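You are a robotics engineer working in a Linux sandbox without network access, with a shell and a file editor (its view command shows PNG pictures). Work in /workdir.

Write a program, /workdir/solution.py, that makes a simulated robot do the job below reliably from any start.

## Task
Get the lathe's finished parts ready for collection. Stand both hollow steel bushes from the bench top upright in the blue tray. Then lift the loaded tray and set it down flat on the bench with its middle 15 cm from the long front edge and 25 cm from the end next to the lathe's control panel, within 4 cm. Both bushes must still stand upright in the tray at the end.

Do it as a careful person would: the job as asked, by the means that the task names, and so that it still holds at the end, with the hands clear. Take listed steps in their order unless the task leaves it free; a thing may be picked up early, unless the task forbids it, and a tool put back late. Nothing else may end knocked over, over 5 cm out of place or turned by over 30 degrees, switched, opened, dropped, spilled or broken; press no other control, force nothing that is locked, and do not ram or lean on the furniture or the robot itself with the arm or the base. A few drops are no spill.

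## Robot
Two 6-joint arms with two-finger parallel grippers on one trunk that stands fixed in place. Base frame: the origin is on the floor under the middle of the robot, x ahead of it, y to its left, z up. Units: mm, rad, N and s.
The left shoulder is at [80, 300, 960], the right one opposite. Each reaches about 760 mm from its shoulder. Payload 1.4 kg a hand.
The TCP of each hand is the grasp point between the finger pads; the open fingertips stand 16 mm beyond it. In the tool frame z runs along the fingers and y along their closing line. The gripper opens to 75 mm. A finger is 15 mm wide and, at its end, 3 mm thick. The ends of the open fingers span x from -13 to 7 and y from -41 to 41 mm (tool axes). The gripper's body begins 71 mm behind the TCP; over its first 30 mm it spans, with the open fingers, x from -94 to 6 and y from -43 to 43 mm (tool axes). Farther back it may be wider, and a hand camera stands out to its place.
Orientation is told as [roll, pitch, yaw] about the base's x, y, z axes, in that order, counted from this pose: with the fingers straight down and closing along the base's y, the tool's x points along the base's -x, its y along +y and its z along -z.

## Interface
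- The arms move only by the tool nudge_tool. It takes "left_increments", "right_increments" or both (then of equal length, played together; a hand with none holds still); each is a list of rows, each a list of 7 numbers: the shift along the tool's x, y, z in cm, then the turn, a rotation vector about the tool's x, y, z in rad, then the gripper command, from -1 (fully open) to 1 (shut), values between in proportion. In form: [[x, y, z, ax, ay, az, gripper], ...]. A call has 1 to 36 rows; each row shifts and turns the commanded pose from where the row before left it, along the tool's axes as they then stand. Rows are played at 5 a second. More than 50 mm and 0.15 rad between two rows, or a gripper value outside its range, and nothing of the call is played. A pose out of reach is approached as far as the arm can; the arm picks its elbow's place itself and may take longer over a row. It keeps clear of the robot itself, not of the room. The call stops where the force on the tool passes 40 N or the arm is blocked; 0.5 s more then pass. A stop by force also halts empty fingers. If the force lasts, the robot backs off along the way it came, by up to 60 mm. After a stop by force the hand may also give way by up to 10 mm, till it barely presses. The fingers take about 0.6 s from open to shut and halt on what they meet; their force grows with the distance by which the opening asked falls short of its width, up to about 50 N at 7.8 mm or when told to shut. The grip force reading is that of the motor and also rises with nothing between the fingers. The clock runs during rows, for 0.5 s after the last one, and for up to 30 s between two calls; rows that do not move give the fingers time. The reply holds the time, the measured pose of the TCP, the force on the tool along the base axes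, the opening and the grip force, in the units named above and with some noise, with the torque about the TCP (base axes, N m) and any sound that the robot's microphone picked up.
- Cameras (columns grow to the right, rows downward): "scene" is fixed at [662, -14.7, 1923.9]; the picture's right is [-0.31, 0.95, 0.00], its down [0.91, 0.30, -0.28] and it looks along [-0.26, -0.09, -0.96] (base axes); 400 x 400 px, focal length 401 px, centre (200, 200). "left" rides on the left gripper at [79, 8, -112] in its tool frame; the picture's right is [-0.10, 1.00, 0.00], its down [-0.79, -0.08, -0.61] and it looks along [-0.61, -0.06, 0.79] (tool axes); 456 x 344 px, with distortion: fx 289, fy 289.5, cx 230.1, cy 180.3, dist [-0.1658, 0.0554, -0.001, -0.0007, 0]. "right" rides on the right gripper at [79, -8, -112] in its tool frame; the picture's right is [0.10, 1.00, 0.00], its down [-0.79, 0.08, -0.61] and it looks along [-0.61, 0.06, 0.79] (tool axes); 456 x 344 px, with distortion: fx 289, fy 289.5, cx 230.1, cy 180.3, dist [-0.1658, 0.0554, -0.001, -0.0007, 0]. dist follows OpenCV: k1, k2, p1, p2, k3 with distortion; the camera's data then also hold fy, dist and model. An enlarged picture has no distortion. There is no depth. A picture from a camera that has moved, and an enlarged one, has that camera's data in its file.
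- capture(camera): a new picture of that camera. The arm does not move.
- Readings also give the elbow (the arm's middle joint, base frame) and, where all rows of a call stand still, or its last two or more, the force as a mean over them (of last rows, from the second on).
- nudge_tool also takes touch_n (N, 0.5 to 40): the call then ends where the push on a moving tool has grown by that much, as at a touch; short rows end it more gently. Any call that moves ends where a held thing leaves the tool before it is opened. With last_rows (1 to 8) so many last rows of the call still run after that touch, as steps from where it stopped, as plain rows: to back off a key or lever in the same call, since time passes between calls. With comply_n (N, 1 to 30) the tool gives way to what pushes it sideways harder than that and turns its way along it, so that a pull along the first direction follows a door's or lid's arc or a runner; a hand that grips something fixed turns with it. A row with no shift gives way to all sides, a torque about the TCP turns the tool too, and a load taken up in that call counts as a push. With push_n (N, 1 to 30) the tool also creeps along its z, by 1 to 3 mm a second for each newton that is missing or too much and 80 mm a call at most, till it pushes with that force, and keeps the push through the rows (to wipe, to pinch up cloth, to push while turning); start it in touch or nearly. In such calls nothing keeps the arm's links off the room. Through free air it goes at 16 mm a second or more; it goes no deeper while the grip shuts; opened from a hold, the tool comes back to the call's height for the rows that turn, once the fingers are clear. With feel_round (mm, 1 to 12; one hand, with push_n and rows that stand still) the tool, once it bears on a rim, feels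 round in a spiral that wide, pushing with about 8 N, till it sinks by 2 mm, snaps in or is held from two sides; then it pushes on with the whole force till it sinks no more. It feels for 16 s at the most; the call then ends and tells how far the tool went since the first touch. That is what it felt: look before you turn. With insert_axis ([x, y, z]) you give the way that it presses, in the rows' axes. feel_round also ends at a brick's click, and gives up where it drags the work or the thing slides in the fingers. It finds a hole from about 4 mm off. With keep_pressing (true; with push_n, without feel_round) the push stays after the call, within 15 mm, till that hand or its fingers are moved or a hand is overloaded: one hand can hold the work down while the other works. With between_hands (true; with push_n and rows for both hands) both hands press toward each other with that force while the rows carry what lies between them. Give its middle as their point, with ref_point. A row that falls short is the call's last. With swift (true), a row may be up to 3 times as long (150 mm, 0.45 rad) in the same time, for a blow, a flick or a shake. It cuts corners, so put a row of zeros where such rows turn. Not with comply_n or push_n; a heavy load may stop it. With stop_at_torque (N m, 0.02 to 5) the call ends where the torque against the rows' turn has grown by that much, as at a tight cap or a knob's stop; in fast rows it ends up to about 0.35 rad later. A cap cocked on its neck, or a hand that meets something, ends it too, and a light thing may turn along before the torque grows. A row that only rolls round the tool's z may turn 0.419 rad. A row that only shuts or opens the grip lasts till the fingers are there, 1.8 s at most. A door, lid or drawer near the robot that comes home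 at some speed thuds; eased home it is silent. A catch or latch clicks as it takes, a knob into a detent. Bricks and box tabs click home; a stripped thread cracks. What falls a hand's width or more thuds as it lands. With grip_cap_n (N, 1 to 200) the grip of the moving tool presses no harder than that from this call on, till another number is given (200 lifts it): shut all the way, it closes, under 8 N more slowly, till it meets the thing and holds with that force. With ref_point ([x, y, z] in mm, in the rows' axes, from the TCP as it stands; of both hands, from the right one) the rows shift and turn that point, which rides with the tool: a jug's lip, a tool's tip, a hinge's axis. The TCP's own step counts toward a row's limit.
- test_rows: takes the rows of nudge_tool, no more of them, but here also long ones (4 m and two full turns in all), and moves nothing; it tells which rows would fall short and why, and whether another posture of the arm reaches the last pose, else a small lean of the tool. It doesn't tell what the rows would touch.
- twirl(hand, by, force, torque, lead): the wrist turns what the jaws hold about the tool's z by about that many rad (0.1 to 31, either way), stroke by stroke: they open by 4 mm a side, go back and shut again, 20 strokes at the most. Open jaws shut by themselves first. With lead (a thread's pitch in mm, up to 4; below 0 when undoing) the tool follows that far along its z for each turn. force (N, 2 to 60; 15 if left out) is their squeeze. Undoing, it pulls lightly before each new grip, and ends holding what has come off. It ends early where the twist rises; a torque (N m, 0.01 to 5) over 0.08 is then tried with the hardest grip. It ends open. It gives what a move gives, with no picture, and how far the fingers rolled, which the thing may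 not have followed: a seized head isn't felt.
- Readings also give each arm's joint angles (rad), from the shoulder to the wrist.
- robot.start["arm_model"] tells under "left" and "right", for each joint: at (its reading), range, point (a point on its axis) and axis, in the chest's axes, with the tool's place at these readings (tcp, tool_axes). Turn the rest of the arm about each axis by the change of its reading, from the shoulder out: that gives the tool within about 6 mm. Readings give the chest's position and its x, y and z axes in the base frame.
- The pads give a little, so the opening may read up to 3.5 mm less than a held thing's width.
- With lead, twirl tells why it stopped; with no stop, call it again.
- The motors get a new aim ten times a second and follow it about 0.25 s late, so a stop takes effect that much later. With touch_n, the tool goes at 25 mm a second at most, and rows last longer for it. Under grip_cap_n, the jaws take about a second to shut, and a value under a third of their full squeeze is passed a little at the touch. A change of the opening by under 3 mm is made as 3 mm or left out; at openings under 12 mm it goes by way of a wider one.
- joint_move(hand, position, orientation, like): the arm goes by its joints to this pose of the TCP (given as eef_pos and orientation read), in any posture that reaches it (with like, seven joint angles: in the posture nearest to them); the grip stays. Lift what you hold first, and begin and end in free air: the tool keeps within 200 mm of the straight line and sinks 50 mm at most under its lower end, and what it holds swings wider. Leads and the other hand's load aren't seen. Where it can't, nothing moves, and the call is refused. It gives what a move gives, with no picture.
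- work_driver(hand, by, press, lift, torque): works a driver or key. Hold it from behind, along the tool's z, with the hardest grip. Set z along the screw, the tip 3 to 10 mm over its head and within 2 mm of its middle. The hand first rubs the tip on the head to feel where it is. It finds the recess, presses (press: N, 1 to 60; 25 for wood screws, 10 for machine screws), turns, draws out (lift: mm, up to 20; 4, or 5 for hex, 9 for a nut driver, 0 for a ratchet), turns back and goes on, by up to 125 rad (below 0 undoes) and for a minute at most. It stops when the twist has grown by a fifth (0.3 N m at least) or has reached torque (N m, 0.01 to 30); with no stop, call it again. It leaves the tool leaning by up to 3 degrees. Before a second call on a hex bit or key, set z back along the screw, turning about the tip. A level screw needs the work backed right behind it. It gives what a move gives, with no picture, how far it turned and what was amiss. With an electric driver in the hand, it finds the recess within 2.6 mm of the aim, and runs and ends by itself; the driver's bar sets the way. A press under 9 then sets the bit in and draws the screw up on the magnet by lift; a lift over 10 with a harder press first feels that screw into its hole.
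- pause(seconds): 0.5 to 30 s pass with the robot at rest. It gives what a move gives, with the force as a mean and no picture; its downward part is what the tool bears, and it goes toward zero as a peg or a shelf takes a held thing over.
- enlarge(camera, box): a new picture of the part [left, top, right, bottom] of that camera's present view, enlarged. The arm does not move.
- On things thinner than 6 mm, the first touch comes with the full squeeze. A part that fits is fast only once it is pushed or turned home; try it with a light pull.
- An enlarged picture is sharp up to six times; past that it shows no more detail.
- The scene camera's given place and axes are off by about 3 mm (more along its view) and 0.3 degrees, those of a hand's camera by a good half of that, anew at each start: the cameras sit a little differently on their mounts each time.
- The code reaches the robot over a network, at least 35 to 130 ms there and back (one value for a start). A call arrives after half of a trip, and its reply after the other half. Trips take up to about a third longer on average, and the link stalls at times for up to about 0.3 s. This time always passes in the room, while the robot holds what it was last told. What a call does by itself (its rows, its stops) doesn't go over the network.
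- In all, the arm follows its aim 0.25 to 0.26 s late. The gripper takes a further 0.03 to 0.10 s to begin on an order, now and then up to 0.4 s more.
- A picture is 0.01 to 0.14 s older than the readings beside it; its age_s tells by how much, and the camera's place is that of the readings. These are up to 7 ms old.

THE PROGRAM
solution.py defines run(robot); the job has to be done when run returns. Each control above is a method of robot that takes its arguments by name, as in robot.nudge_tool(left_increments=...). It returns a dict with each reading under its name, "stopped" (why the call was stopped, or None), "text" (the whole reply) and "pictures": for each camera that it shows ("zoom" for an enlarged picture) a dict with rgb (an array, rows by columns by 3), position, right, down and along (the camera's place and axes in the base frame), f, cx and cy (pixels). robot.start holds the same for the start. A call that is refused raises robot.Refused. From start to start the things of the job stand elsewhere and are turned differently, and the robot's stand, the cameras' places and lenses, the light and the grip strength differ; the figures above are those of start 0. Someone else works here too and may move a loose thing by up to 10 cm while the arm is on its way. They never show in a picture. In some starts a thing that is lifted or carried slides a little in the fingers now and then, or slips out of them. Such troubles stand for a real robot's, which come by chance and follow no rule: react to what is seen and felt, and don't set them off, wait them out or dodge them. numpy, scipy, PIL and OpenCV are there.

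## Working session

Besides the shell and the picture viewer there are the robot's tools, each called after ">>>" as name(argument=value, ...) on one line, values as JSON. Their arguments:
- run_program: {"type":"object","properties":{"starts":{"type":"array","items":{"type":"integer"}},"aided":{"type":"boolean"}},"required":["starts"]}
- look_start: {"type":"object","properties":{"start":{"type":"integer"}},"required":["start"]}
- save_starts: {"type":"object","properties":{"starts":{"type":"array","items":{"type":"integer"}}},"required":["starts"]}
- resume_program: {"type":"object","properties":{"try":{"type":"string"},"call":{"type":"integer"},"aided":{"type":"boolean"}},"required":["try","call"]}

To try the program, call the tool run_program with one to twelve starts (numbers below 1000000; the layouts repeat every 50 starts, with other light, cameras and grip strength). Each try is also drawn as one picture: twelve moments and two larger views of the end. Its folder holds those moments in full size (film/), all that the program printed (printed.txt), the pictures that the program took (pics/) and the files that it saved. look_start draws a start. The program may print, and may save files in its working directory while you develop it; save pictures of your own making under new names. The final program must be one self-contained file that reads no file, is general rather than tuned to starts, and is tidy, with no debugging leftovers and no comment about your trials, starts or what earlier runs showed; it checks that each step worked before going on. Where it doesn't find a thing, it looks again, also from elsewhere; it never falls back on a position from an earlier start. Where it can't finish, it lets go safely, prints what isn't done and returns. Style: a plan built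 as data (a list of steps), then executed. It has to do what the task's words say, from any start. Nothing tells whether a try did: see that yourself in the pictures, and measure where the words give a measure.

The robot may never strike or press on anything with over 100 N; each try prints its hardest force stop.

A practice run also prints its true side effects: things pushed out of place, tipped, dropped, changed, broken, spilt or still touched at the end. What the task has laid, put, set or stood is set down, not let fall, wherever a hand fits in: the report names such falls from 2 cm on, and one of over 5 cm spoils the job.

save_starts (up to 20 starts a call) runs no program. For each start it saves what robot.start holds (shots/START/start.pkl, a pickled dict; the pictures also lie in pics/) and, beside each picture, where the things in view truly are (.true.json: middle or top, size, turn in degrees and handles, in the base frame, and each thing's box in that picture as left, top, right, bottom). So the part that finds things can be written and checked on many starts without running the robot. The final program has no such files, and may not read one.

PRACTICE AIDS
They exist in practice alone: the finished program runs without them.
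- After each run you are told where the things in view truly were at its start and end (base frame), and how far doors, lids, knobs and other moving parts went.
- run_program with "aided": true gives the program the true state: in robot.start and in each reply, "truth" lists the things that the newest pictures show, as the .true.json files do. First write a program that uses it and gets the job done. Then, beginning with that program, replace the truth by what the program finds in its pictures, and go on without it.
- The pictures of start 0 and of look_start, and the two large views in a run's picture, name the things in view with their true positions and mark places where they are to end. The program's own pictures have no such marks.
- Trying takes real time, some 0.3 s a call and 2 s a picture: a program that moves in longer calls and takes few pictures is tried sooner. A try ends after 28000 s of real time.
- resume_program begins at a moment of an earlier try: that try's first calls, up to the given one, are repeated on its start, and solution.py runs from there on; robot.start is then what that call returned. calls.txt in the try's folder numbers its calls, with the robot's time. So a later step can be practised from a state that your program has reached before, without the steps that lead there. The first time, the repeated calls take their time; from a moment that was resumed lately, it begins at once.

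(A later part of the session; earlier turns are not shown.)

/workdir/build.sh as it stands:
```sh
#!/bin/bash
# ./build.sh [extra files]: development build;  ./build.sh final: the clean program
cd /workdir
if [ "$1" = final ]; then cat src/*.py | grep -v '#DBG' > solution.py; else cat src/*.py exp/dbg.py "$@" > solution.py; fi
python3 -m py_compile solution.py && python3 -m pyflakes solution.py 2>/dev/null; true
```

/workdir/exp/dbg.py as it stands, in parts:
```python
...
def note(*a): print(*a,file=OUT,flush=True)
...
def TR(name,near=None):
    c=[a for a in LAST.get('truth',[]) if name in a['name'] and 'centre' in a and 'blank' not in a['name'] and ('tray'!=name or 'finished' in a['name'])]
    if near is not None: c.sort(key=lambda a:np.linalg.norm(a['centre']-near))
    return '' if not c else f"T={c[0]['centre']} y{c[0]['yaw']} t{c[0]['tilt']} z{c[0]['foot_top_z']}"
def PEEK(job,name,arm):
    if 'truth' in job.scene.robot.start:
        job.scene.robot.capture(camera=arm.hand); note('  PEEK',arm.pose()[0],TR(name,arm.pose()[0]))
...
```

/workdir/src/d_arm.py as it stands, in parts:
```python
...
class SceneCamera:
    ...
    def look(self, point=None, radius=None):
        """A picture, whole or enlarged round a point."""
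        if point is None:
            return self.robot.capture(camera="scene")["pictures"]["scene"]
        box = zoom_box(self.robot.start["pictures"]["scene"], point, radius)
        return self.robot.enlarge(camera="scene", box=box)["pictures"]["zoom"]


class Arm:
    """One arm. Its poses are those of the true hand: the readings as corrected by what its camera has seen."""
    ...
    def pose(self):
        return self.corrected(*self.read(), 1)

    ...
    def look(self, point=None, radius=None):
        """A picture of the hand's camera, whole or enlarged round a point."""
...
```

>>> run_program(starts=[435,436,437,438,439,440,442,443,444,445,446,447])

```text
start 435: the program ran to its end; ended at 138 s after 111 calls; force stops 0; side effects: none; picture: runs/033_start435/film.png
truly, at the start (base frame, mm): turned bush middle [567.0, -311.0, 900.0], turned 136.0 degrees; finished parts tray top [487.0, -115.0, 882.0], turned 133.0 degrees; coolant-wet bush middle [674.0, 73.0, 900.0], turned -95.0 degrees; finished parts tray middle [487.0, -115.0, 894.0], turned 133.0 degrees
truly, at the end (base frame, mm): turned bush middle [507.0, 78.0, 904.0], turned 131.0 degrees; finished parts tray top [536.0, 152.0, 882.0], turned 93.0 degrees; coolant-wet bush middle [493.0, 213.0, 904.0], turned 147.0 degrees; finished parts tray middle [536.0, 152.0, 894.0], turned 93.0 degrees
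truly, parts that move: comparator plunger slides from 0 (shut) to 7 (open) mm: -0 at the start, -0 to -0 on the way, -0 at the end
Done.

start 436: the program ran to its end; ended at 174 s after 138 calls; force stops 0; side effects: done tray was dragged, not carried; picture: runs/033_start436/film.png
truly, at the start (base frame, mm): turned bush middle [463.0, -189.0, 900.0], turned -127.0 degrees; finished parts tray top [446.0, -2.0, 882.0], turned 92.0 degrees; coolant-wet bush middle [596.0, 184.0, 900.0], turned -62.0 degrees; finished parts tray middle [446.0, -2.0, 894.0], turned 92.0 degrees; inspection bench top [740.0, -310.0, 880.0], turned -90.0 degrees; hex key set middle [651.0, -160.0, 894.0], turned -75.0 degrees; marker pen middle [651.0, -30.0, 889.0], turned -20.0 degrees
truly, at the end (base frame, mm): turned bush middle [505.0, 173.0, 904.0], turned -124.0 degrees; finished parts tray top [532.0, 241.0, 882.0], turned 92.0 degrees; coolant-wet bush middle [500.0, 310.0, 904.0], turned -31.0 degrees; finished parts tray middle [532.0, 241.0, 894.0], turned 92.0 degrees; inspection bench top [740.0, -310.0, 880.0], turned -90.0 degrees; steel blank middle [482.0, -830.0, 914.0], turned -90.0 degrees
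truly, parts that move: parts scale tare button slides from 0 (shut) to 2 (open) mm: -0 at the start, -0 to -0 on the way, -0 at the end; comparator plunger slides from 0 (shut) to 7 (open) mm: -0 at the start, -0 to -0 on the way, -0 at the end
Trouble: the bush is no longer where it was
Trouble: stopped in row 4 (left hand): the held thing left the tool; the commanded pose is now the measured one
Done.

start 437: the program ran to its end; ended at 132 s after 103 calls; force stops 0; side effects: none; picture: runs/033_start437/film.png
truly, at the start (base frame, mm): turned bush middle [553.0, -301.0, 900.0], turned 97.0 degrees; finished parts tray top [502.0, -87.0, 882.0], turned 73.0 degrees; coolant-wet bush middle [675.0, 116.0, 900.0], turned -174.0 degrees; finished parts tray middle [502.0, -87.0, 894.0], turned 73.0 degrees; inspection bench top [690.0, -360.0, 880.0], turned -90.0 degrees; parts scale tare button middle [644.0, -495.0, 899.0], slid to -0.0 (shut 0.0, open 2.0); hex key set middle [711.0, -210.0, 894.0], turned -75.0 degrees; parts scale middle [730.0, -440.0, 889.0], turned -90.0 degrees
truly, at the end (base frame, mm): turned bush middle [440.0, 125.0, 904.0], turned 82.0 degrees; finished parts tray top [477.0, 192.0, 882.0], turned 87.0 degrees; coolant-wet bush middle [447.0, 262.0, 904.0], turned -149.0 degrees; finished parts tray middle [477.0, 192.0, 894.0], turned 87.0 degrees; inspection bench top [690.0, -360.0, 880.0], turned -90.0 degrees; steel blank middle [432.0, -880.0, 914.0], turned -90.0 degrees
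truly, parts that move: parts scale tare button slides from 0 (shut) to 2 (open) mm: -0 at the start, -0 to -0 on the way, -0 at the end; comparator plunger slides from 0 (shut) to 7 (open) mm: -0 at the start, -0 to -0 on the way, -0 at the end
Done.

start 438: the program ran to its end; ended at 182 s after 146 calls; force stops 0; side effects: none; picture: runs/033_start438/film.png
truly, at the start (base frame, mm): turned bush middle [543.0, -202.0, 900.0], turned 81.0 degrees; finished parts tray top [458.0, 106.0, 882.0], turned -76.0 degrees; coolant-wet bush middle [740.0, 284.0, 900.0], turned -142.0 degrees; finished parts tray middle [458.0, 106.0, 894.0], turned -76.0 degrees; inspection bench top [690.0, -160.0, 880.0], turned -90.0 degrees; parts scale tare button middle [644.0, -295.0, 899.0], slid to -0.0 (shut 0.0, open 2.0); marker pen middle [660.0, 93.0, 889.0], turned -20.0 degrees; parts scale middle [730.0, -240.0, 889.0], turned -90.0 degrees; hex key set middle [660.0, -37.0, 894.0], turned -75.0 degrees
truly, at the end (base frame, mm): turned bush middle [473.0, 324.0, 904.0], turned 72.0 degrees; finished parts tray top [485.0, 398.0, 882.0], turned -76.0 degrees; coolant-wet bush middle [438.0, 457.0, 904.0], turned -112.0 degrees; finished parts tray middle [485.0, 398.0, 894.0], turned -76.0 degrees; inspection bench top [690.0, -160.0, 880.0], turned -90.0 degrees; steel blank middle [432.0, -680.0, 914.0], turned -90.0 degrees; steel blank middle [508.0, -680.0, 914.0], turned -90.0 degrees; blank tray middle [470.0, -760.0, 894.0], turned -90.0 degrees; steel blank middle [432.0, -840.0, 914.0], turned -90.0 degrees
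truly, parts that move: parts scale tare button slides from 0 (shut) to 2 (open) mm: -0 at the start, -0 to -0 on the way, -0 at the end; comparator plunger slides from 0 (shut) to 7 (open) mm: -0 at the start, -0 to -0 on the way, -0 at the end; calliper sliding jaw slides from 0 (shut) to 150 (open) mm: -0 at the start, -0 to -0 on the way, -0 at the end
Trouble: stopped in row 6 (left hand): the held thing left the tool; the commanded pose is now the measured one
Done.

start 439: the program ran to its end; ended at 608 s after 379 calls; force stops 0; side effects: none; picture: runs/033_start439/film.png
truly, at the start (base frame, mm): turned bush middle [834.0, -219.0, 900.0], turned 57.0 degrees; finished parts tray top [614.0, -107.0, 882.0], turned -45.0 degrees; coolant-wet bush middle [701.0, 225.0, 900.0], turned 40.0 degrees; finished parts tray middle [614.0, -107.0, 894.0], turned -45.0 degrees; inspection bench top [1025.0, -120.0, 880.0], turned -45.0 degrees
truly, at the end (base frame, mm): turned bush middle [426.0, 169.0, 904.0], turned 134.0 degrees; finished parts tray top [477.0, 121.0, 882.0], turned -13.0 degrees; coolant-wet bush middle [410.0, 99.0, 904.0], turned -3.0 degrees; finished parts tray middle [477.0, 121.0, 894.0], turned -13.0 degrees; inspection bench top [1025.0, -120.0, 880.0], turned -45.0 degrees
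truly, parts that move: comparator plunger slides from 0 (shut) to 7 (open) mm: -0 at the start, -0 to -0 on the way, -0 at the end; parts scale tare button slides from 0 (shut) to 2 (open) mm: -0 at the start, -0 to -0 on the way, -0 at the end; calliper sliding jaw slides from 0 (shut) to 150 (open) mm: -0 at the start, -0 to -0 on the way, -0 at the end
Trouble: the bush is no longer where it was
Trouble: the bush is no longer where it was
Trouble: the bush is no longer where it was
Trouble: the bush is no longer where it was
Trouble: the bush is no longer where it was
Trouble: the bush is no longer where it was
Done.

start 440: the program ran to its end; ended at 147 s after 119 calls; force stops 0; side effects: none; picture: runs/033_start440/film.png
truly, at the start (base frame, mm): turned bush middle [509.0, -226.0, 900.0], turned -145.0 degrees; finished parts tray top [458.0, -10.0, 882.0], turned -90.0 degrees; coolant-wet bush middle [699.0, 201.0, 900.0], turned -39.0 degrees; finished parts tray middle [458.0, -10.0, 894.0], turned -90.0 degrees; inspection bench top [690.0, -310.0, 880.0], turned -90.0 degrees; hex key set middle [628.0, -160.0, 894.0], turned -75.0 degrees; parts scale tare button middle [644.0, -445.0, 899.0], slid to -0.0 (shut 0.0, open 2.0); marker pen middle [628.0, -30.0, 889.0], turned -20.0 degrees; parts scale middle [730.0, -390.0, 889.0], turned -90.0 degrees; batch card middle [650.0, -570.0, 881.0], turned -86.0 degrees
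truly, at the end (base frame, mm): turned bush middle [458.0, 181.0, 904.0], turned -156.0 degrees; finished parts tray top [482.0, 249.0, 882.0], turned -91.0 degrees; coolant-wet bush middle [454.0, 316.0, 904.0], turned -27.0 degrees; finished parts tray middle [482.0, 249.0, 894.0], turned -91.0 degrees; inspection bench top [690.0, -310.0, 880.0], turned -90.0 degrees; steel blank middle [432.0, -830.0, 914.0], turned -90.0 degrees
truly, parts that move: parts scale tare button slides from 0 (shut) to 2 (open) mm: -0 at the start, -0 to -0 on the way, -0 at the end; comparator plunger slides from 0 (shut) to 7 (open) mm: -0 at the start, -0 to -0 on the way, -0 at the end; calliper sliding jaw slides from 0 (shut) to 150 (open) mm: -0 at the start, -0 to -0 on the way, -0 at the end
Trouble: the bush is no longer where it was
Done.

start 442: the program ran to its end; ended at 148 s after 122 calls; force stops 0; side effects: none; picture: runs/033_start442/film.png
truly, at the start (base frame, mm): turned bush middle [591.0, -246.0, 900.0], turned 90.0 degrees; finished parts tray top [562.0, -42.0, 882.0], turned -85.0 degrees; coolant-wet bush middle [657.0, 201.0, 900.0], turned -169.0 degrees; finished parts tray middle [562.0, -42.0, 894.0], turned -85.0 degrees; inspection bench top [740.0, -360.0, 880.0], turned -90.0 degrees; parts scale tare button middle [694.0, -495.0, 899.0], slid to -0.0 (shut 0.0, open 2.0)
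truly, at the end (base frame, mm): turned bush middle [504.0, 128.0, 904.0], turned 73.0 degrees; finished parts tray top [529.0, 198.0, 882.0], turned -89.0 degrees; coolant-wet bush middle [495.0, 261.0, 904.0], turned -149.0 degrees; finished parts tray middle [529.0, 198.0, 894.0], turned -89.0 degrees; inspection bench top [740.0, -360.0, 880.0], turned -90.0 degrees
truly, parts that move: parts scale tare button slides from 0 (shut) to 2 (open) mm: -0 at the start, -0 to -0 on the way, -0 at the end; comparator plunger slides from 0 (shut) to 7 (open) mm: -0 at the start, -0 to -0 on the way, -0 at the end
Trouble: stopped in row 1 (left hand): the held thing left the tool; the commanded pose is now the measured one
Done.

start 443: the program ran to its end; ended at 970 s after 643 calls; force stops 0; side effects: none; picture: runs/033_start443/film.png
truly, at the start (base frame, mm): turned bush middle [558.0, -225.0, 900.0], turned 107.0 degrees; finished parts tray top [584.0, -10.0, 882.0], turned -90.0 degrees; coolant-wet bush middle [824.0, 163.0, 900.0], turned -162.0 degrees; finished parts tray middle [584.0, -10.0, 894.0], turned -90.0 degrees; inspection bench top [840.0, -310.0, 880.0], turned -90.0 degrees; hex key set middle [754.0, -160.0, 894.0], turned -75.0 degrees; parts scale tare button middle [794.0, -445.0, 899.0], slid to -0.0 (shut 0.0, open 2.0)
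truly, at the end (base frame, mm): turned bush middle [645.0, 303.0, 904.0], turned -172.0 degrees; finished parts tray top [629.0, 253.0, 882.0], turned -90.0 degrees; coolant-wet bush middle [594.0, 319.0, 904.0], turned -133.0 degrees; finished parts tray middle [629.0, 253.0, 894.0], turned -90.0 degrees; inspection bench top [840.0, -310.0, 880.0], turned -90.0 degrees
truly, parts that move: parts scale tare button slides from 0 (shut) to 2 (open) mm: -0 at the start, -0 to -0 on the way, -0 at the end; comparator plunger slides from 0 (shut) to 7 (open) mm: -0 at the start, -0 to -0 on the way, -0 at the end; calliper sliding jaw slides from 0 (shut) to 150 (open) mm: -0 at the start, -0 to -0 on the way, -0 at the end
Trouble: a pose is out of reach
Trouble: a pose is out of reach
Trouble: the tray is no longer where it was
Trouble: the tray is no longer where it was
Trouble: the tray is no longer where it was
Trouble: the tray is no longer where it was
Trouble: the tray is no longer where it was
Trouble: the tray is no longer where it was
Trouble: the tray is no longer where it was
Trouble: the tray is no longer where it was
Trouble: the tray is no longer where it was
Trouble: stopped in row 3 (left hand): the held thing left the tool; the commanded pose is now the measured one
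Trouble: the tray is no longer where it was
Trouble: stopped in row 3 (left hand): the held thing left the tool; the commanded pose is now the measured one
Trouble: stopped in row 5 (left hand): the held thing left the tool; the commanded pose is now the measured one
Done.

start 444: the program ran to its end; ended at 180 s after 156 calls; force stops 0; side effects: none; picture: runs/033_start444/film.png
truly, at the start (base frame, mm): turned bush middle [482.0, -344.0, 900.0], turned 138.0 degrees; finished parts tray top [433.0, -60.0, 882.0], turned -90.0 degrees; coolant-wet bush middle [676.0, 151.0, 900.0], turned 2.0 degrees; finished parts tray middle [433.0, -60.0, 894.0], turned -90.0 degrees; inspection bench top [690.0, -360.0, 880.0], turned -90.0 degrees; parts scale tare button middle [644.0, -495.0, 899.0], slid to -0.0 (shut 0.0, open 2.0); batch card middle [650.0, -620.0, 881.0], turned -86.0 degrees; hex key set middle [603.0, -210.0, 894.0], turned -75.0 degrees
truly, at the end (base frame, mm): turned bush middle [455.0, 115.0, 904.0], turned 98.0 degrees; finished parts tray top [478.0, 184.0, 882.0], turned -91.0 degrees; coolant-wet bush middle [453.0, 254.0, 904.0], turned 20.0 degrees; finished parts tray middle [478.0, 184.0, 894.0], turned -91.0 degrees; inspection bench top [690.0, -360.0, 880.0], turned -90.0 degrees; steel blank middle [432.0, -880.0, 914.0], turned -90.0 degrees
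truly, parts that move: parts scale tare button slides from 0 (shut) to 2 (open) mm: -0 at the start, -0 to -0 on the way, -0 at the end; comparator plunger slides from 0 (shut) to 7 (open) mm: -0 at the start, -0 to -0 on the way, -0 at the end; calliper sliding jaw slides from 0 (shut) to 150 (open) mm: -0 at the start, -0 to -0 on the way, -0 at the end
Trouble: the bush is no longer where it was
Trouble: the tray is no longer where it was
Done.

start 445: the program ran to its end; ended at 138 s after 111 calls; force stops 0; side effects: none; picture: runs/033_start445/film.png
truly, at the start (base frame, mm): turned bush middle [506.0, -314.0, 900.0], turned -169.0 degrees; finished parts tray top [453.0, -110.0, 882.0], turned -90.0 degrees; coolant-wet bush middle [667.0, 152.0, 900.0], turned -126.0 degrees; finished parts tray middle [453.0, -110.0, 894.0], turned -90.0 degrees; hex key set middle [623.0, -260.0, 894.0], turned -75.0 degrees; marker pen middle [623.0, -130.0, 889.0], turned -20.0 degrees
truly, at the end (base frame, mm): turned bush middle [496.0, 82.0, 904.0], turned -179.0 degrees; finished parts tray top [528.0, 150.0, 882.0], turned -90.0 degrees; coolant-wet bush middle [495.0, 217.0, 904.0], turned -90.0 degrees; finished parts tray middle [528.0, 150.0, 894.0], turned -90.0 degrees
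Trouble: the bush is no longer where it was
Done.

start 446: the program ran to its end; ended at 131 s after 111 calls; force stops 0; side effects: none; picture: runs/033_start446/film.png
truly, at the start (base frame, mm): turned bush middle [400.0, -228.0, 900.0], turned -20.0 degrees; finished parts tray top [423.0, 40.0, 882.0], turned -90.0 degrees; coolant-wet bush middle [655.0, 192.0, 900.0], turned -70.0 degrees; finished parts tray middle [423.0, 40.0, 894.0], turned -90.0 degrees; inspection bench top [690.0, -260.0, 880.0], turned -90.0 degrees; hex key set middle [593.0, -110.0, 894.0], turned -75.0 degrees; marker pen middle [593.0, 20.0, 889.0], turned -20.0 degrees; batch card middle [650.0, -520.0, 881.0], turned -86.0 degrees; parts scale middle [730.0, -340.0, 889.0], turned -90.0 degrees
truly, at the end (base frame, mm): turned bush middle [436.0, 221.0, 904.0], turned -39.0 degrees; finished parts tray top [473.0, 289.0, 882.0], turned -90.0 degrees; coolant-wet bush middle [441.0, 356.0, 904.0], turned -48.0 degrees; finished parts tray middle [473.0, 289.0, 894.0], turned -90.0 degrees; inspection bench top [690.0, -260.0, 880.0], turned -90.0 degrees; steel blank middle [432.0, -780.0, 914.0], turned -90.0 degrees; steel blank middle [432.0, -860.0, 914.0], turned -90.0 degrees; blank tray middle [470.0, -860.0, 894.0], turned -90.0 degrees
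truly, parts that move: parts scale tare button slides from 0 (shut) to 2 (open) mm: -0 at the start, -0 to -0 on the way, -0 at the end; comparator plunger slides from 0 (shut) to 7 (open) mm: -0 at the start, -0 to -0 on the way, -0 at the end; calliper sliding jaw slides from 0 (shut) to 150 (open) mm: -0 at the start, -0 to -0 on the way, -0 at the end
Done.

start 447: the program ran to its end; ended at 128 s after 103 calls; force stops 0; side effects: none; picture: runs/033_start447/film.png
truly, at the start (base frame, mm): turned bush middle [459.0, -351.0, 900.0], turned -114.0 degrees; finished parts tray top [397.0, -160.0, 882.0], turned -90.0 degrees; coolant-wet bush middle [595.0, -19.0, 900.0], turned -159.0 degrees; finished parts tray middle [397.0, -160.0, 894.0], turned -90.0 degrees; inspection bench top [690.0, -460.0, 880.0], turned -90.0 degrees; hex key set middle [567.0, -310.0, 894.0], turned -75.0 degrees; marker pen middle [567.0, -180.0, 889.0], turned -20.0 degrees; parts scale tare button middle [644.0, -595.0, 899.0], slid to -0.0 (shut 0.0, open 2.0)
truly, at the end (base frame, mm): turned bush middle [459.0, 43.0, 904.0], turned -110.0 degrees; finished parts tray top [486.0, 113.0, 882.0], turned -90.0 degrees; coolant-wet bush middle [451.0, 176.0, 904.0], turned -118.0 degrees; finished parts tray middle [486.0, 113.0, 894.0], turned -90.0 degrees; inspection bench top [690.0, -460.0, 880.0], turned -90.0 degrees
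truly, parts that move: parts scale tare button slides from 0 (shut) to 2 (open) mm: -0 at the start, -0 to -0 on the way, -0 at the end; comparator plunger slides from 0 (shut) to 7 (open) mm: -0 at the start, -0 to -0 on the way, -0 at the end
Done.
```

```bash
cd /workdir && cat o.sh; cat exp/dbg.py; ls runs/033_start436; G='sweep' ./o.sh 436 | sed -n '/STEP lift/,$p' | cut -c1-220
```

```text
#!/bin/bash
# last run's out.txt for each given start; G = lines to leave out
for s in "$@"; do d=$(ls -d runs/*_start$s | sort -t/ -k2 -n | tail -1); echo "== $d"; grep -Ev "${G:-^  (line|sweep|view|ODD)}" $d/out.txt | sed 's/  */ /g; s/\[ /[/g; s/\. / /g; s/\.\]/]/g; s/\.0,/,/g; s/\.0\]/]/g' | cut -c1-170; done


import pickle
np.set_printoptions(precision=1, suppress=True, linewidth=200)
OUT=open('out.txt','w'); LOG=[]; LAST={}
def note(*a): print(*a,file=OUT,flush=True)
def odd(r): return [l for l in r['text'].split('\n') if not l.startswith(('left_','right_','chest','time','left joints','right joints'))]
def TR(name,near=None):
    c=[a for a in LAST.get('truth',[]) if name in a['name'] and 'centre' in a and 'blank' not in a['name'] and ('tray'!=name or 'finished' in a['name'])]
    if near is not None: c.sort(key=lambda a:np.linalg.norm(a['centre']-near))
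    return '' if not c else f"T={c[0]['centre']} y{c[0]['yaw']} t{c[0]['tilt']} z{c[0]['foot_top_z']}"
def PEEK(job,name,arm):
    if 'truth' in job.scene.robot.start:
        job.scene.robot.capture(camera=arm.hand); note('  PEEK',arm.pose()[0],TR(name,arm.pose()[0]))
class Recorder:
    def __init__(s,r): s.r=r; s.start=r.start; s.Refused=r.Refused
    def __getattr__(s,n):
        def f(**k):
            r=getattr(s.r,n)(**k)
            if 'truth' in r and r.get('pictures'): LAST['truth']=r['truth']
            if n=='nudge_tool' and [l for l in odd(r) if not l.startswith('stops so far')]: note('ODD',odd(r))
            return r
        return f
    def save(s): pass
_look=Arm.look
def look(self,*a):
    v=_look(self,*a); VIEWS.append((self.hand,self.pose(),v,LAST.get('truth'),self.width)); pickle.dump(VIEWS[-1],open('view%02d.pkl'%len(VIEWS),'wb')); note('  view',len(VIEWS)); return v
VIEWS=[]; Arm.look=look
SHOTS=[]
def SHOT(job,bush,arm):
    if 'truth' in job.scene.robot.start:
        v=job.scene.look(bush.middle,90); SHOTS.append((v,arm.pose(),bush.foot)); pickle.dump(SHOTS,open('shots.pkl','wb'))
        job.scene.robot.capture(camera=arm.hand) if not TR('bush',bush.foot) else None
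        p,R=arm.pose(); note('  SHOT tip',p+16*R[:,2],'F',arm.reading[arm.hand+'_contact_force'],TR('bush',bush.foot))

def HARNESS(job): pass
def FINAL(job):
    b=job.bench; note('FINAL tray',b.tray,'goal',b.goal,[(x.middle,x.upright) for x in b.bushes],'t',job.arms[0].reading['time'],job.arms[1].reading['time'])
    for a in LAST.get('truth',[]):
        if a['name']=='inspection bench' and b.tray is not None:
            t=np.radians(a['yaw']); left=-heading(t); back=np.array([left[1],-left[0],0]); g=np.array(a['top'])-210*back+560*left
            for c in LAST['truth']:
                if c['name']=='finished parts tray' and 'centre' in c: note('FINAL true miss',(c['centre']-g)[:2],'goal error',(b.goal-g)[:2])
calls.txt
film
film.png
out.txt
pics
printed.txt
solution.py
view01.pkl
view02.pkl
view03.pkl
view04.pkl
view05.pkl
view06.pkl
view07.pkl
view08.pkl
view09.pkl
view10.pkl
view11.pkl
view12.pkl
view13.pkl
view14.pkl
view15.pkl
view16.pkl
STEP lift the loaded tray to its place
CARRY left 15.7 [0.7 83.5 23.5] lean 25 [0 0 0]
 view 11
 sight tray [-10.2 4.6 2.6] [-0.6 2.3 4.1] 0.46 
 learn left [8.7 0.2 -2.3] [2.1 -1.2 -4.1]
 line left [363.8 -12.2 958.5] miss [0.7 -0.4 6.3] [-0.9 -0.4 0.7] trim [0 0 0] [0 0 0] q3 1.37
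 view 12
 sight tray [0.9 2.2 1.9] [-0.4 0.4 0.4] 0.41 
 learn left [9.7 -2.8 -4.2] [2.6 -1.2 -4.4]
 line left [363.8 -12.2 937.5] miss [-0.2 0.5 4.1] [-1.1 -0 0.3] trim [0 0 0] [0 0 0] q3 1.44
 line left [363.8 -12.2 937.5] miss [0.5 -0.6 2.8] [-1.2 -0.1 0.2] trim [-0.2 0.5 4.1] [0 0 0] q3 1.44
 view 13
 sight tray [-0.1 1.3 0.6] [-0.3 0.4 -0 ] 0.41 
 learn left [10.6 -4 -4.8] [3.1 -1.2 -4.4]
 line left [363.8 -12.2 903.5] miss [0.8 -0.5 -5.6] [-0.7 0.1 -0 ] trim [-0.2 0.5 4.1] [0 0 0] q3 1.54
 line left [363.8 -12.2 903.5] miss [-1 0.5 -2.7] [-0.1 0.2 -0.1] trim [0.6 -0 -1.5] [0 0 0] q3 1.55
 grip 0 2.8 56.8
 line left [363.8 -12.2 911.5] miss [-5.9 -4 3.7] [-1.6 0.5 0.2] trim [15 0.5 18.5] [0.2 -4.9 0 ] q3 1.58
 way [36 36 36 41 36 36 36]
ODD ['stopped in row 4 (left hand): the held thing left the tool; the commanded pose is now the measured one']
 STOP stopped in row 4 (left hand): the held thing left the tool; the commanded pose is now the measured one 5 pos [373.3 -0.6 947.3] cmd [374.3 -1.3 962.7] F [-0.4, 0.6,
TROUBLE stopped in row 4 (left hand): the held thing left the tool; the commanded pose is now the measured one
 grip 38.0 38.0 0.0
 tray [454.1 -2.9 880 ] 90.0 match 0.92 share 1.00 
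 bush [421.6 66.5 904 ] 0.70 
 bush [427 -70.9 904 ] 0.72 
STEP lift the loaded tray to its place
CARRY left 15.7 [1.2 83.5 23.5] lean 25 [0 0 0]
 view 14
 sight tray [-10.1 5 2.8] [-0.6 2.4 4 ] 0.46 
 learn left [8.9 -0.4 -2.5] [2.1 -1.3 -4 ]
 line left [370.6 -4.6 958.5] miss [-0.3 0 4.3] [-0.8 -0.4 0.3] trim [0 0 0] [0 0 0] q3 1.36
 view 15
 sight tray [0.7 2.2 1.7] [-0.5 0.4 0.3] 0.41 
 learn left [9.9 -3.2 -4.2] [2.7 -1.2 -4.3]
 line left [370.6 -4.6 937.5] miss [0.3 0.4 3 ] [-0.9 0.2 0.3] trim [0 0 0] [0 0 0] q3 1.44
 line left [370.6 -4.6 937.5] miss [0.8 -0.8 4.1] [-1.1 -0 0.2] trim [0.3 0.4 3 ] [0 0 0] q3 1.44
 line left [370.6 -4.6 937.5] miss [-0.2 -1.1 -0.7] [-0.9 0 0.1] trim [1.2 -0.5 7.1] [0 0 0] q3 1.42
 view 16
 sight tray [0.3 1.2 0.2] [-0.3 0.3 -0.1] 0.41 
 learn left [10.6 -4.7 -4.5] [3.1 -1.2 -4.2]
 line left [370.6 -4.6 903.5] miss [-0.3 0.6 -10.5] [-0.4 0.3 0.1] trim [1.2 -0.5 7.1] [0 0 0] q3 1.52
 line left [370.6 -4.6 903.5] miss [-1 -0.4 -2.2] [-0.2 0.5 -0.1] trim [0.9 0.1 -3.3] [0 0 0] q3 1.55
 grip 0 2.8 57.0
 line left [370.6 -4.6 911.5] miss [-8.2 -3.4 -7.4] [-0.9 2.4 0.1] trim [15.3 0.7 16.7] [0.2 -4.9 0 ] q3 1.58
 way [36 36 41 41 36 36 36]
 line left [370.6 -4.6 939.5] miss [-4 -8.1 4.4] [-2.4 1 -0.1] trim [15.3 0.7 16.7] [0.2 -4.9 0 ] q3 1.51
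 line left [370.6 -4.6 939.5] miss [-3 -8.9 2.2] [-1.2 -0.6 -0.1] trim [15.3 0.7 21.1] [-2.2 -3.9 -0.1] q3 1.50
 line left [383.8 35.1 939.5] miss [-3.9 -7.2 1 ] [-1.4 -0.8 -0.4] trim [15.2 2 21.1] [-1.8 -4.1 -0.1] q3 1.55
 line left [397.1 74.9 944.5] miss [-2.4 -7.6 0.6] [-1.3 -0.8 -0.3] trim [14.9 3.5 21.1] [-1.4 -4.2 -0.1] q3 1.59
 line left [410.3 114.7 944.5] miss [-1.9 -9.3 -0.7] [-1.4 -0.8 -0.5] trim [14.5 5 21.1] [-1 -4.4 -0.1] q3 1.61
 line left [423.5 154.5 939.5] miss [-2.8 -10.1 -3.3] [-1.4 -0.1 -0.4] trim [13.9 6.5 21.1] [-0.5 -4.5 -0.1] q3 1.61
 line left [436.7 194.3 939.5] miss [3.4 -12.2 -6.2] [-1.4 -0.6 -0.8] trim [13.1 7.9 21.1] [-0.1 -4.5 -0.1] q3 1.59
 line left [436.7 194.3 939.5] miss [-0.3 -14.1 -2.4] [-0.5 0.2 0 ] trim [13.1 7.9 14.9] [-1.5 -5.1 -0.9] q3 1.61
 line left [449.9 234.1 939.5] miss [2.5 -13.2 -1.6] [-0.4 0.6 0.4] trim [12.2 9.3 14.9] [-0.9 -5.2 -0.9] q3 1.57
 line left [449.9 234.1 913.5] miss [-0.7 -13 -8.1] [-0.3 1.7 0.5] trim [12.2 9.3 14.9] [-0.9 -5.2 -0.9] q3 1.64
 line left [449.9 234.1 913.5] miss [-4.2 -4.3 -3.9] [-0.1 2.5 -0 ] trim [11.4 -3.7 6.9] [-0.9 -5.2 -0.9] q3 1.67
 line left [449.9 234.1 913.5] miss [-4.2 -2.6 -3.7] [-0.2 3.7 -0.2] trim [7.2 -8 3 ] [-0.9 -5.2 -0.9] q3 1.69
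 line left [449.9 234.1 913.5] miss [-3.5 -1.2 -3.5] [-0.3 4.6 -0.4] trim [3.1 -10.7 -0.6] [-0.9 -5.2 -0.9] q3 1.72
 line left [446.1 234 897.5] miss [-8.4 -2.2 -18.7] [-0.8 3.6 -0.3] trim [0 0 0] [0 0 0] q3 1.60
 grip 38.0 38.0 0.1
 line left [449.9 234.1 973.5] miss [0.5 -1.2 1.8] [-0.4 -0.3 -0.2] trim [0 0 0] [0 0 0] q3 1.32
 tray [533.5 233.7 880 ] 90.0 match 0.92 share 0.99 
 bush [500.2 301.5 904 ] 0.64 
 bush [505.8 165.1 904 ] 0.70 
FINAL tray [533.5 233.7 880 ] goal [533.4 235.9 880 ] [(array([500.2, 301.5, 904 ]), np.True_), (array([505.8, 165.1, 904 ]), np.True_)] t 172.8 65.6
```

View /workdir/runs/033_start436/film.png

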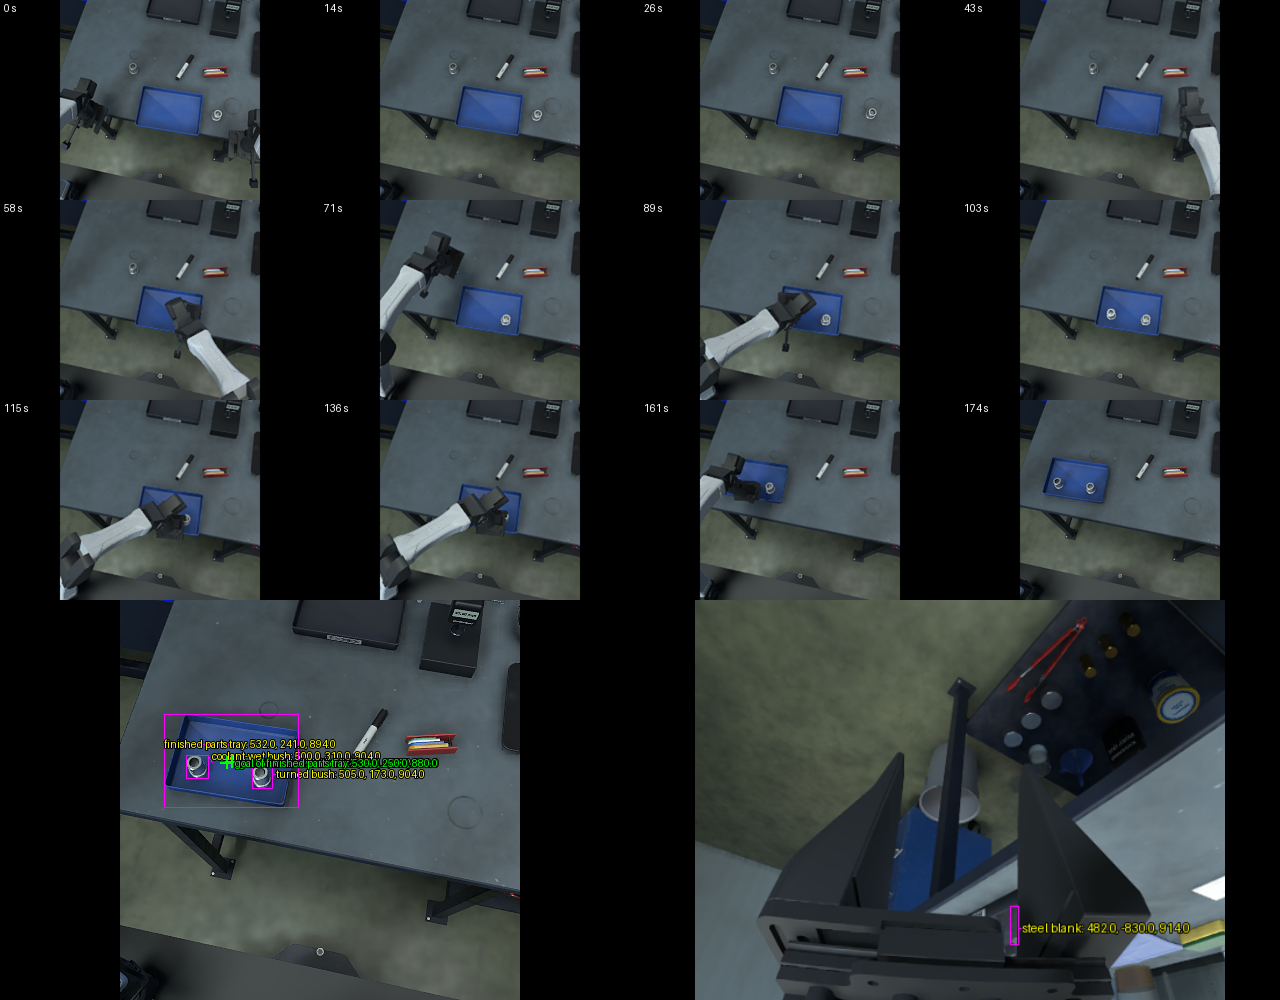

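```bash
cd /workdir && cat runs/033_start436/calls.txt | sed -n 85,140p | cut -c1-150; cat src/c_scene.py
```

```text
85 103.1 s capture
86 104.3 s enlarge
87 104.5 s enlarge
88 109.4 s nudge_tool
89 109.5 s capture
90 110.6 s nudge_tool
91 110.8 s capture
92 111.9 s nudge_tool
93 112.8 s nudge_tool
94 112.9 s capture
95 114.5 s nudge_tool
96 115.3 s nudge_tool
97 116.4 s nudge_tool
98 118.4 s nudge_tool
99 120.2 s nudge_tool
100 121.3 s nudge_tool
101 122.4 s nudge_tool
102 126.9 s nudge_tool
103 127.8 s joint_move
104 127.9 s capture
105 129.1 s enlarge
106 129.2 s enlarge
107 134.3 s nudge_tool
108 134.4 s capture
109 135.6 s nudge_tool
110 135.7 s capture
111 136.9 s nudge_tool
112 137.7 s nudge_tool
113 138.6 s nudge_tool
114 138.7 s capture
115 140.2 s nudge_tool
116 141.3 s nudge_tool
117 142.4 s nudge_tool
118 144.4 s nudge_tool
119 146.1 s nudge_tool
120 147.1 s nudge_tool
121 148.7 s nudge_tool
122 150.4 s nudge_tool
123 152.0 s nudge_tool
124 153.7 s nudge_tool
125 155.4 s nudge_tool
126 156.2 s nudge_tool
127 157.9 s nudge_tool
128 159.8 s nudge_tool
129 160.8 s nudge_tool
130 161.6 s nudge_tool
131 162.5 s nudge_tool
132 164.9 s nudge_tool
133 166.0 s nudge_tool
134 168.1 s nudge_tool
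135 172.8 s nudge_tool
136 172.9 s capture
137 174.0 s enlarge
138 174.2 s enlarge


# ---------------------------------------------------------------- seeing the tray and the bench

TRAY_HALF, TRAY_HEIGHT, TRAY_FLOOR, TRAY_WALL = np.array([125.0, 85.0]), 28.0, 4.0, 3.0
LABEL_HALF = 50.0
MAP_STEP, MAP_ORIGIN, MAP_SHAPE = 2.5, np.array([150.0, -750.0]), (420, 680)


def map_points(z):
    cells = np.moveaxis(np.indices(MAP_SHAPE), 0, -1)
    return np.dstack([MAP_ORIGIN + cells * MAP_STEP, np.full(MAP_SHAPE, z)])


def map_values(layer, points):
    return sample(layer, ((points[..., :2] - MAP_ORIGIN) / MAP_STEP)[..., ::-1])


def plan_view(view, image, z):
    """An image laid out on the level plane at height z, rows along x; NaN where nothing is seen."""
    points = map_points(z)
    pixels = project(view, points)
    pixels[(points - view["position"]) @ view["along"] < 50] = -9
    return sample(image, pixels)


def blueness(rgb):
    image = cv2.GaussianBlur(rgb.astype(np.float32), (0, 0), 0.7)
    return (image[..., 2] - image[..., :2].mean(-1)) / (image.mean(-1) + 20)


def spot_tray(view):
    """Rough middle, heading and match of the tray-sized blue patch on the bench."""
    blue = plan_view(view, blueness(view["rgb"]), BENCH_Z + TRAY_HEIGHT / 2)[::2, ::2]
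    near = np.hypot(*np.moveaxis(map_points(0)[::2, ::2, :2] - [500, 0], -1, 0)) < 450
    blue = np.nan_to_num(np.clip((blue - np.nanmedian(blue[near]) - 0.15) / 0.2, 0, 1))
    offsets = grid(*[np.arange(-36, 37) * 2 * MAP_STEP] * 2)
    best = (-1.0, None, None)
    for yaw in np.arange(0, np.pi, np.pi / 36):
        beyond = (np.abs(offsets @ turn(UP * yaw)[:2, :2]) - TRAY_HALF).max(1).reshape(73, 73)
        inside, around = beyond < -3, (beyond > 8) & (beyond < 28)
        match = cv2.filter2D(blue, -1, inside / inside.sum() - around / around.sum(), borderType=cv2.BORDER_CONSTANT)
        cell = np.unravel_index(np.argmax(match * near), match.shape)
        if match[cell] > best[0]:
            best = (match[cell], np.append(MAP_ORIGIN + np.array(cell) * 2 * MAP_STEP, BENCH_Z), yaw)
    return best[1], best[2], best[0]


def tray_outline(eye):
    """Points and tangents, in the tray's own frame, of its outline as seen from eye."""
    points, tangents = [], []
    for k in range(4):
        out, along = heading(k * np.pi / 2), heading((k + 1) * np.pi / 2)
        half, length = TRAY_HALF[k % 2], TRAY_HALF[1 - k % 2]
        outside = eye @ out > half
        for s in np.arange(14 - length, length - 13, 4.0):
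            if not (outside and k % 2 and abs(s) < LABEL_HALF):
                points.append(out * half + along * s + UP * (1.0 if outside else TRAY_HEIGHT))
                tangents.append(along)
    return np.array(points), np.array(tangents)


def fit_tray(view, middle, axes, spread, pivot=None):
    """Middle, axes and seen share of the tray near a guess.

    spread tells how far the guess may be off: level shift, height, turn and tilt (mm, rad) about the pivot.
    """
    blue = np.clip(blueness(view["rgb"]), -0.1, 0.6)
    if "hidden" in view:
        blue[view["hidden"]] = np.nan
    sigma = np.array(spread, float)[[0, 0, 1, 3, 3, 2]]
    scale = view["f"] / np.linalg.norm(view["position"] - middle)
    pivot = middle if pivot is None else pivot

    def posed(x):
        twist = turn(x[3:] * sigma[3:])
        return pivot + twist @ (middle - pivot) + x[:3] * sigma[:3], twist @ axes

    x, share = np.zeros(6), 0.0
    for reach in (45, 25, 12, 6, 4):
        p, R = posed(x)
        points, tangents = tray_outline((view["position"] - p) @ R)
        pixels = project(view, p + points @ R.T)
        normals = (project(view, p + (points + tangents) @ R.T) - pixels) @ [[0, 1], [-1, 0]]
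        normals /= np.linalg.norm(normals, axis=1, keepdims=True) + 1e-9
        offsets = np.linspace(-reach * scale - 4, reach * scale + 4, 161)
        profiles = sample(blue, pixels[:, None] + offsets[:, None] * normals[:, None])
        blur = max(1.0, reach * scale / 12) / (offsets[1] - offsets[0])
        falls = -ndimage.gaussian_filter1d(profiles, blur, axis=1, order=1, truncate=2.5) * blur * 2.5
        picks = np.argmax(np.nan_to_num(falls) * (1 - 0.5 * (offsets / offsets[-1]) ** 2), 1)
        good = np.nan_to_num(falls[np.arange(len(picks)), picks]) > 0.1
        if good.sum() < 15:
            return middle, axes, 0.0
        targets = pixels + offsets[picks, None] * normals

        def misses(x):
            p, R = posed(x)
            return ((project(view, p + points[good] @ R.T) - targets[good]) * normals[good]).sum(1) / scale

        def cost(x):
            miss = misses(x) / max(reach / 6, 0.8)
            return np.append(0.4 * np.sign(miss) * np.sqrt(np.log1p(miss ** 2)), x)

        x = least_squares(cost, x, max_nfev=25).x
        share = (np.abs(misses(x)) < 2.5).sum() / len(points)
    return (*posed(x), share)


def peaks(layer, least):
    """Points of the bench at which a map has a peak above least, the highest first."""
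    cells = np.argwhere((layer == ndimage.maximum_filter(layer, 21)) & (layer > least))
    return map_points(BENCH_Z)[tuple(cells[np.argsort(-layer[tuple(cells.T)])].T)]


def spot_standing(view):
    """The places that look most like a standing bush in a wide picture."""
    field = edge_field(view, 0.6 if "hidden" not in view else 1.5)
    middles = map_points(BENCH_Z + BUSH_HEIGHT / 2 + 1)
    match = np.zeros(MAP_SHAPE, np.float32)
    for i, j in grid(np.arange(40, 320, 40), np.arange(80, 520, 40)):
        tile = np.s_[i:i + 40, j:j + 40]
        points, tangents = Bush(middles[i + 20, j + 20]).edges(view["position"])
        match[tile] = edge_match(view, field, middles[tile][:, :, None] + points[::2], tangents[::2])
    return peaks(match, 0.05)


def spot_new(view, earlier):
    """The places of bush-sized blots that an earlier picture of the fixed camera does not show."""
    image = view["rgb"].astype(np.float32)
    blot, change = (np.abs(image - other).sum(2) for other in (cv2.medianBlur(view["rgb"], 31), earlier["rgb"]))
    size = cv2.GaussianBlur(np.minimum(blot, change), (0, 0), view["f"] / 100)
    return peaks(np.nan_to_num(plan_view(view, size - np.median(size), BENCH_Z + 25)), 6)


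def bench_likeness(view, sure):
    """Plan view of how closely the colour matches that of the bench top round the point sure."""
    logs = np.log(cv2.GaussianBlur(view["rgb"].astype(np.float32), (0, 0), 1.0) + 8)
    tone = np.dstack([(logs[..., 2] - logs[..., 1]) / 0.09, (logs[..., 0] - logs[..., 1]) / 0.09, logs[..., 1] / 0.55])
    if "hidden" in view:
        tone[view["hidden"]] = np.nan
    tone = plan_view(view, tone, BENCH_Z)
    near = tone[(np.linalg.norm(map_points(0)[..., :2] - sure[:2], axis=-1) < 160) & np.isfinite(tone).all(-1)]
    if len(near) < 200:
        return np.full(MAP_SHAPE, np.nan, np.float32)
    usual = np.median(near, 0)
    for _ in range(5):
        usual = np.average(near, 0, np.exp(-2 * ((near - usual) ** 2).sum(1)) + 1e-9)
    return np.exp(-((tone - usual) ** 2).sum(-1)).astype(np.float32)


def bench_edge(likeness, angles, allowed):
    """Straight border of the bench: its outward heading, a point on it and the length that is seen.

    allowed tells for an array of points whether the border may pass there.
    """
    smooth = cv2.GaussianBlur(likeness, (0, 0), 1.0)
    falls = -np.nan_to_num(np.dstack(np.gradient(smooth)))
    points = map_points(BENCH_Z)
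    keep = (np.linalg.norm(falls, axis=-1) > 0.04) & allowed(points)
    points, falls = points[keep], falls[keep]
    best = (0.0, np.zeros(3), 0.0)
    for angle in angles if len(points) else ():
        out = heading(angle)
        beyond = np.nan_to_num(map_values(smooth, points[None] + out * np.array([15, 35, 60])[:, None, None]))
        square = np.clip(falls @ out[:2] / np.linalg.norm(falls, axis=1), 0, 1) ** 8
        weights = falls @ out[:2] * square * (1 - beyond.max(0)) * MAP_STEP
        offsets = points @ out
        bins = np.round(offsets - offsets.min()).astype(int)
        lengths = np.convolve(np.bincount(bins, weights), np.cos(np.linspace(-1.4, 1.4, 23)))
        if lengths.max() > best[2]:
            on = np.abs(bins + 11 - np.argmax(lengths)) < 9
            best = (angle, np.average(points[on], 0, weights[on] + 1e-9), lengths.max())
    return best
```

>>> resume_program(try="runs/033_start436", call=118, aided=true)

```text
start 436: the program crashed; ended at 144 s after 0 calls; force stops 0; side effects: done tray is still touched; picture: runs/034_start436/film.png
truly, at the start (base frame, mm): turned bush middle [463.0, -189.0, 900.0], turned -127.0 degrees; finished parts tray top [446.0, -2.0, 882.0], turned 92.0 degrees; coolant-wet bush middle [596.0, 184.0, 900.0], turned -62.0 degrees; finished parts tray middle [446.0, -2.0, 894.0], turned 92.0 degrees; inspection bench top [740.0, -310.0, 880.0], turned -90.0 degrees; hex key set middle [651.0, -160.0, 894.0], turned -75.0 degrees; marker pen middle [651.0, -30.0, 889.0], turned -20.0 degrees
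truly, at the end (base frame, mm): turned bush middle [435.0, -60.0, 904.0], turned -124.0 degrees; finished parts tray middle [462.0, 8.0, 894.0], turned 92.0 degrees; inspection bench top [740.0, -310.0, 880.0], turned -90.0 degrees; marker pen middle [651.0, -30.0, 889.0], turned -20.0 degrees; hex key set middle [651.0, -160.0, 894.0], turned -75.0 degrees; steel blank middle [482.0, -830.0, 914.0], turned -90.0 degrees
truly, parts that move: comparator plunger slides from 0 (shut) to 7 (open) mm: -0 at the start, -0 to -0 on the way, -0 at the end
Traceback (most recent call last):
  File "solution.py", line 1386, in run
    job = Job(robot)
  File "solution.py", line 1048, in __init__
    self.bench, self.scene, self.arms = Bench(), SceneCamera(robot), [Arm(robot, hand) for hand in SIDE]
                                                                      ~~~^^^^^^^^^^^^^
  File "solution.py", line 525, in __init__
    self.camera = carried(robot.start["pictures"][hand], self.command, (np.zeros(3), np.eye(3)))
                          ~~~~~~~~~~~~~~~~~~~~~~~^^^^^^
KeyError: 'left'
```

```bash
cd /workdir && cat > exp/peek.py <<'E'

_travel=Arm.travel
def travel(self,way,step,turning=False):
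    for w in way:
        _travel(self,[w],step,turning)
        if turning:
            v=self.look(); note('  PEEK',self.pose()[0],TR('tray'),self.width)
Arm.travel=travel
E
./build.sh exp/peek.py
```

```text
(no output)
```

>>> run_program(starts=[436], aided=true)

```text
start 436: the program ran to its end; ended at 126 s after 115 calls; force stops 0; side effects: none; picture: runs/035_start436/film.png
truly, at the start (base frame, mm): turned bush middle [463.0, -189.0, 900.0], turned -127.0 degrees; finished parts tray top [446.0, -2.0, 882.0], turned 92.0 degrees; coolant-wet bush middle [596.0, 184.0, 900.0], turned -62.0 degrees; finished parts tray middle [446.0, -2.0, 894.0], turned 92.0 degrees; inspection bench top [740.0, -310.0, 880.0], turned -90.0 degrees; hex key set middle [651.0, -160.0, 894.0], turned -75.0 degrees; marker pen middle [651.0, -30.0, 889.0], turned -20.0 degrees
truly, at the end (base frame, mm): turned bush middle [495.0, 174.0, 904.0], turned -152.0 degrees; finished parts tray top [528.0, 241.0, 882.0], turned 91.0 degrees; coolant-wet bush middle [491.0, 309.0, 904.0], turned -32.0 degrees; finished parts tray middle [528.0, 241.0, 894.0], turned 91.0 degrees; inspection bench top [740.0, -310.0, 880.0], turned -90.0 degrees; steel blank middle [482.0, -830.0, 914.0], turned -90.0 degrees
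truly, parts that move: comparator plunger slides from 0 (shut) to 7 (open) mm: -0 at the start, -0 to -0 on the way, -0 at the end
Done.
```

```bash
cd /workdir && G='sweep|view|learn|sight|line' ./o.sh 436 | sed -n '/STEP lift/,$p' | cut -c1-220
```

```text
STEP lift the loaded tray to its place
CARRY left 15.1 [1.7 83.5 23.5] lean 25 [0 0 0]
 grip 0 2.8 57.1
 PEEK [366.9 -11.3 906 ] T=[448, -3, 894] y92.0 t0 z[880, 908]
 PEEK [367.8 -6.5 909.6] T=[449, 3, 897] y92.0 t2 z[880, 915]
 way [36 36 36 41 36 36 36]
 PEEK [362.1 -3.2 943.3] T=[442, 5, 929] y92.0 t1 z[913, 945] 2.4
 PEEK [362.1 -3.2 943.3] T=[442, 5, 929] y92.0 t1 z[913, 945]
 PEEK [377.3 37.1 943.6] T=[456, 46, 930] y93.0 t1 z[914, 946] 2.4
 PEEK [391.7 80.5 944 ] T=[470, 89, 931] y92.0 t1 z[916, 947] 2.4
 PEEK [402.2 122.2 946 ] T=[479, 129, 933] y92.0 t2 z[915, 950] 2.4
 PEEK [418.9 163.2 944.2] T=[496, 169, 932] y92.0 t1 z[915, 949] 2.4
 PEEK [428.3 205.3 942.3] T=[504, 209, 930] y92.0 t2 z[912, 949] 2.4
 PEEK [442.7 247.4 938.6] T=[518, 250, 926] y92.0 t2 z[907, 945] 2.4
 PEEK [442.7 247.4 938.6] T=[518, 250, 926] y92.0 t2 z[907, 945]
 PEEK [452.2 235.3 913.6] T=[528, 240, 902] y92.0 t1 z[884, 920]
 PEEK [451.6 238 903.8] T=[528, 241, 894] y91.0 t0 z[880, 908]
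 grip 38.0 37.6 0.0
 tray [529.1 232.3 880 ] 90.0 match 0.92 share 0.99 T=[528, 241, 894] y91.0 t0 z[880, 908]
 bush [495.2 166.4 904 ] 0.70 T=[495, 174, 904] y-152.0 t0 z[884, 924]
 bush [491.9 300.5 904 ] 0.64 T=[491, 309, 904] y-32.0 t0 z[884, 924]
FINAL tray [529.1 232.3 880 ] goal [533.4 235.9 880 ] [(array([495.2, 166.4, 904 ]), np.True_), (array([491.9, 300.5, 904 ]), np.True_)] t 124.2 44.2
FINAL true miss [-2 -9] goal error [3.4 -14.1]
```

```bash
cd /workdir && cat > exp/probe.py <<'E'
import pickle
def run(robot):
    r=robot.capture(camera="left")
    pickle.dump(r,open('probe.pkl','wb'))
    print(r['left_eef_pos'],r['left_orientation'],r['left_grip_width'],r['left_contact_force'],r['left_torque'])
    for a in r['truth']:
        if 'finished' in a['name'] or 'bush' in a['name']: print({k:v for k,v in a.items() if k in('name','centre','yaw','tilt','foot_top_z','axes')})
E
cp exp/probe.py solution.py
```

```text
(no output)
```

>>> resume_program(try="runs/033_start436", call=120, aided=true)

```text
start 436: the program crashed; ended at 148 s after 1 calls; force stops 0; side effects: none; picture: runs/036_start436/film.png
truly, at the start (base frame, mm): turned bush middle [463.0, -189.0, 900.0], turned -127.0 degrees; finished parts tray top [446.0, -2.0, 882.0], turned 92.0 degrees; coolant-wet bush middle [596.0, 184.0, 900.0], turned -62.0 degrees; finished parts tray middle [446.0, -2.0, 894.0], turned 92.0 degrees; inspection bench top [740.0, -310.0, 880.0], turned -90.0 degrees; hex key set middle [651.0, -160.0, 894.0], turned -75.0 degrees; marker pen middle [651.0, -30.0, 889.0], turned -20.0 degrees
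truly, at the end (base frame, mm): turned bush middle [437.0, -56.0, 904.0], turned -125.0 degrees; finished parts tray top [456.0, 12.0, 882.0], turned 92.0 degrees; coolant-wet bush middle [427.0, 81.0, 904.0], turned -31.0 degrees; finished parts tray middle [456.0, 12.0, 894.0], turned 92.0 degrees; inspection bench top [740.0, -310.0, 880.0], turned -90.0 degrees; marker pen middle [651.0, -30.0, 889.0], turned -20.0 degrees; hex key set middle [651.0, -160.0, 894.0], turned -75.0 degrees; steel blank middle [482.0, -830.0, 914.0], turned -90.0 degrees
Traceback (most recent call last):
  File "solution.py", line 5, in run
    print(r['left_eef_pos'],r['left_orientation'],r['left_grip_width'],r['left_contact_force'],r['left_torque'])
          ~^^^^^^^^^^^^^^^^
KeyError: 'left_eef_pos'
```

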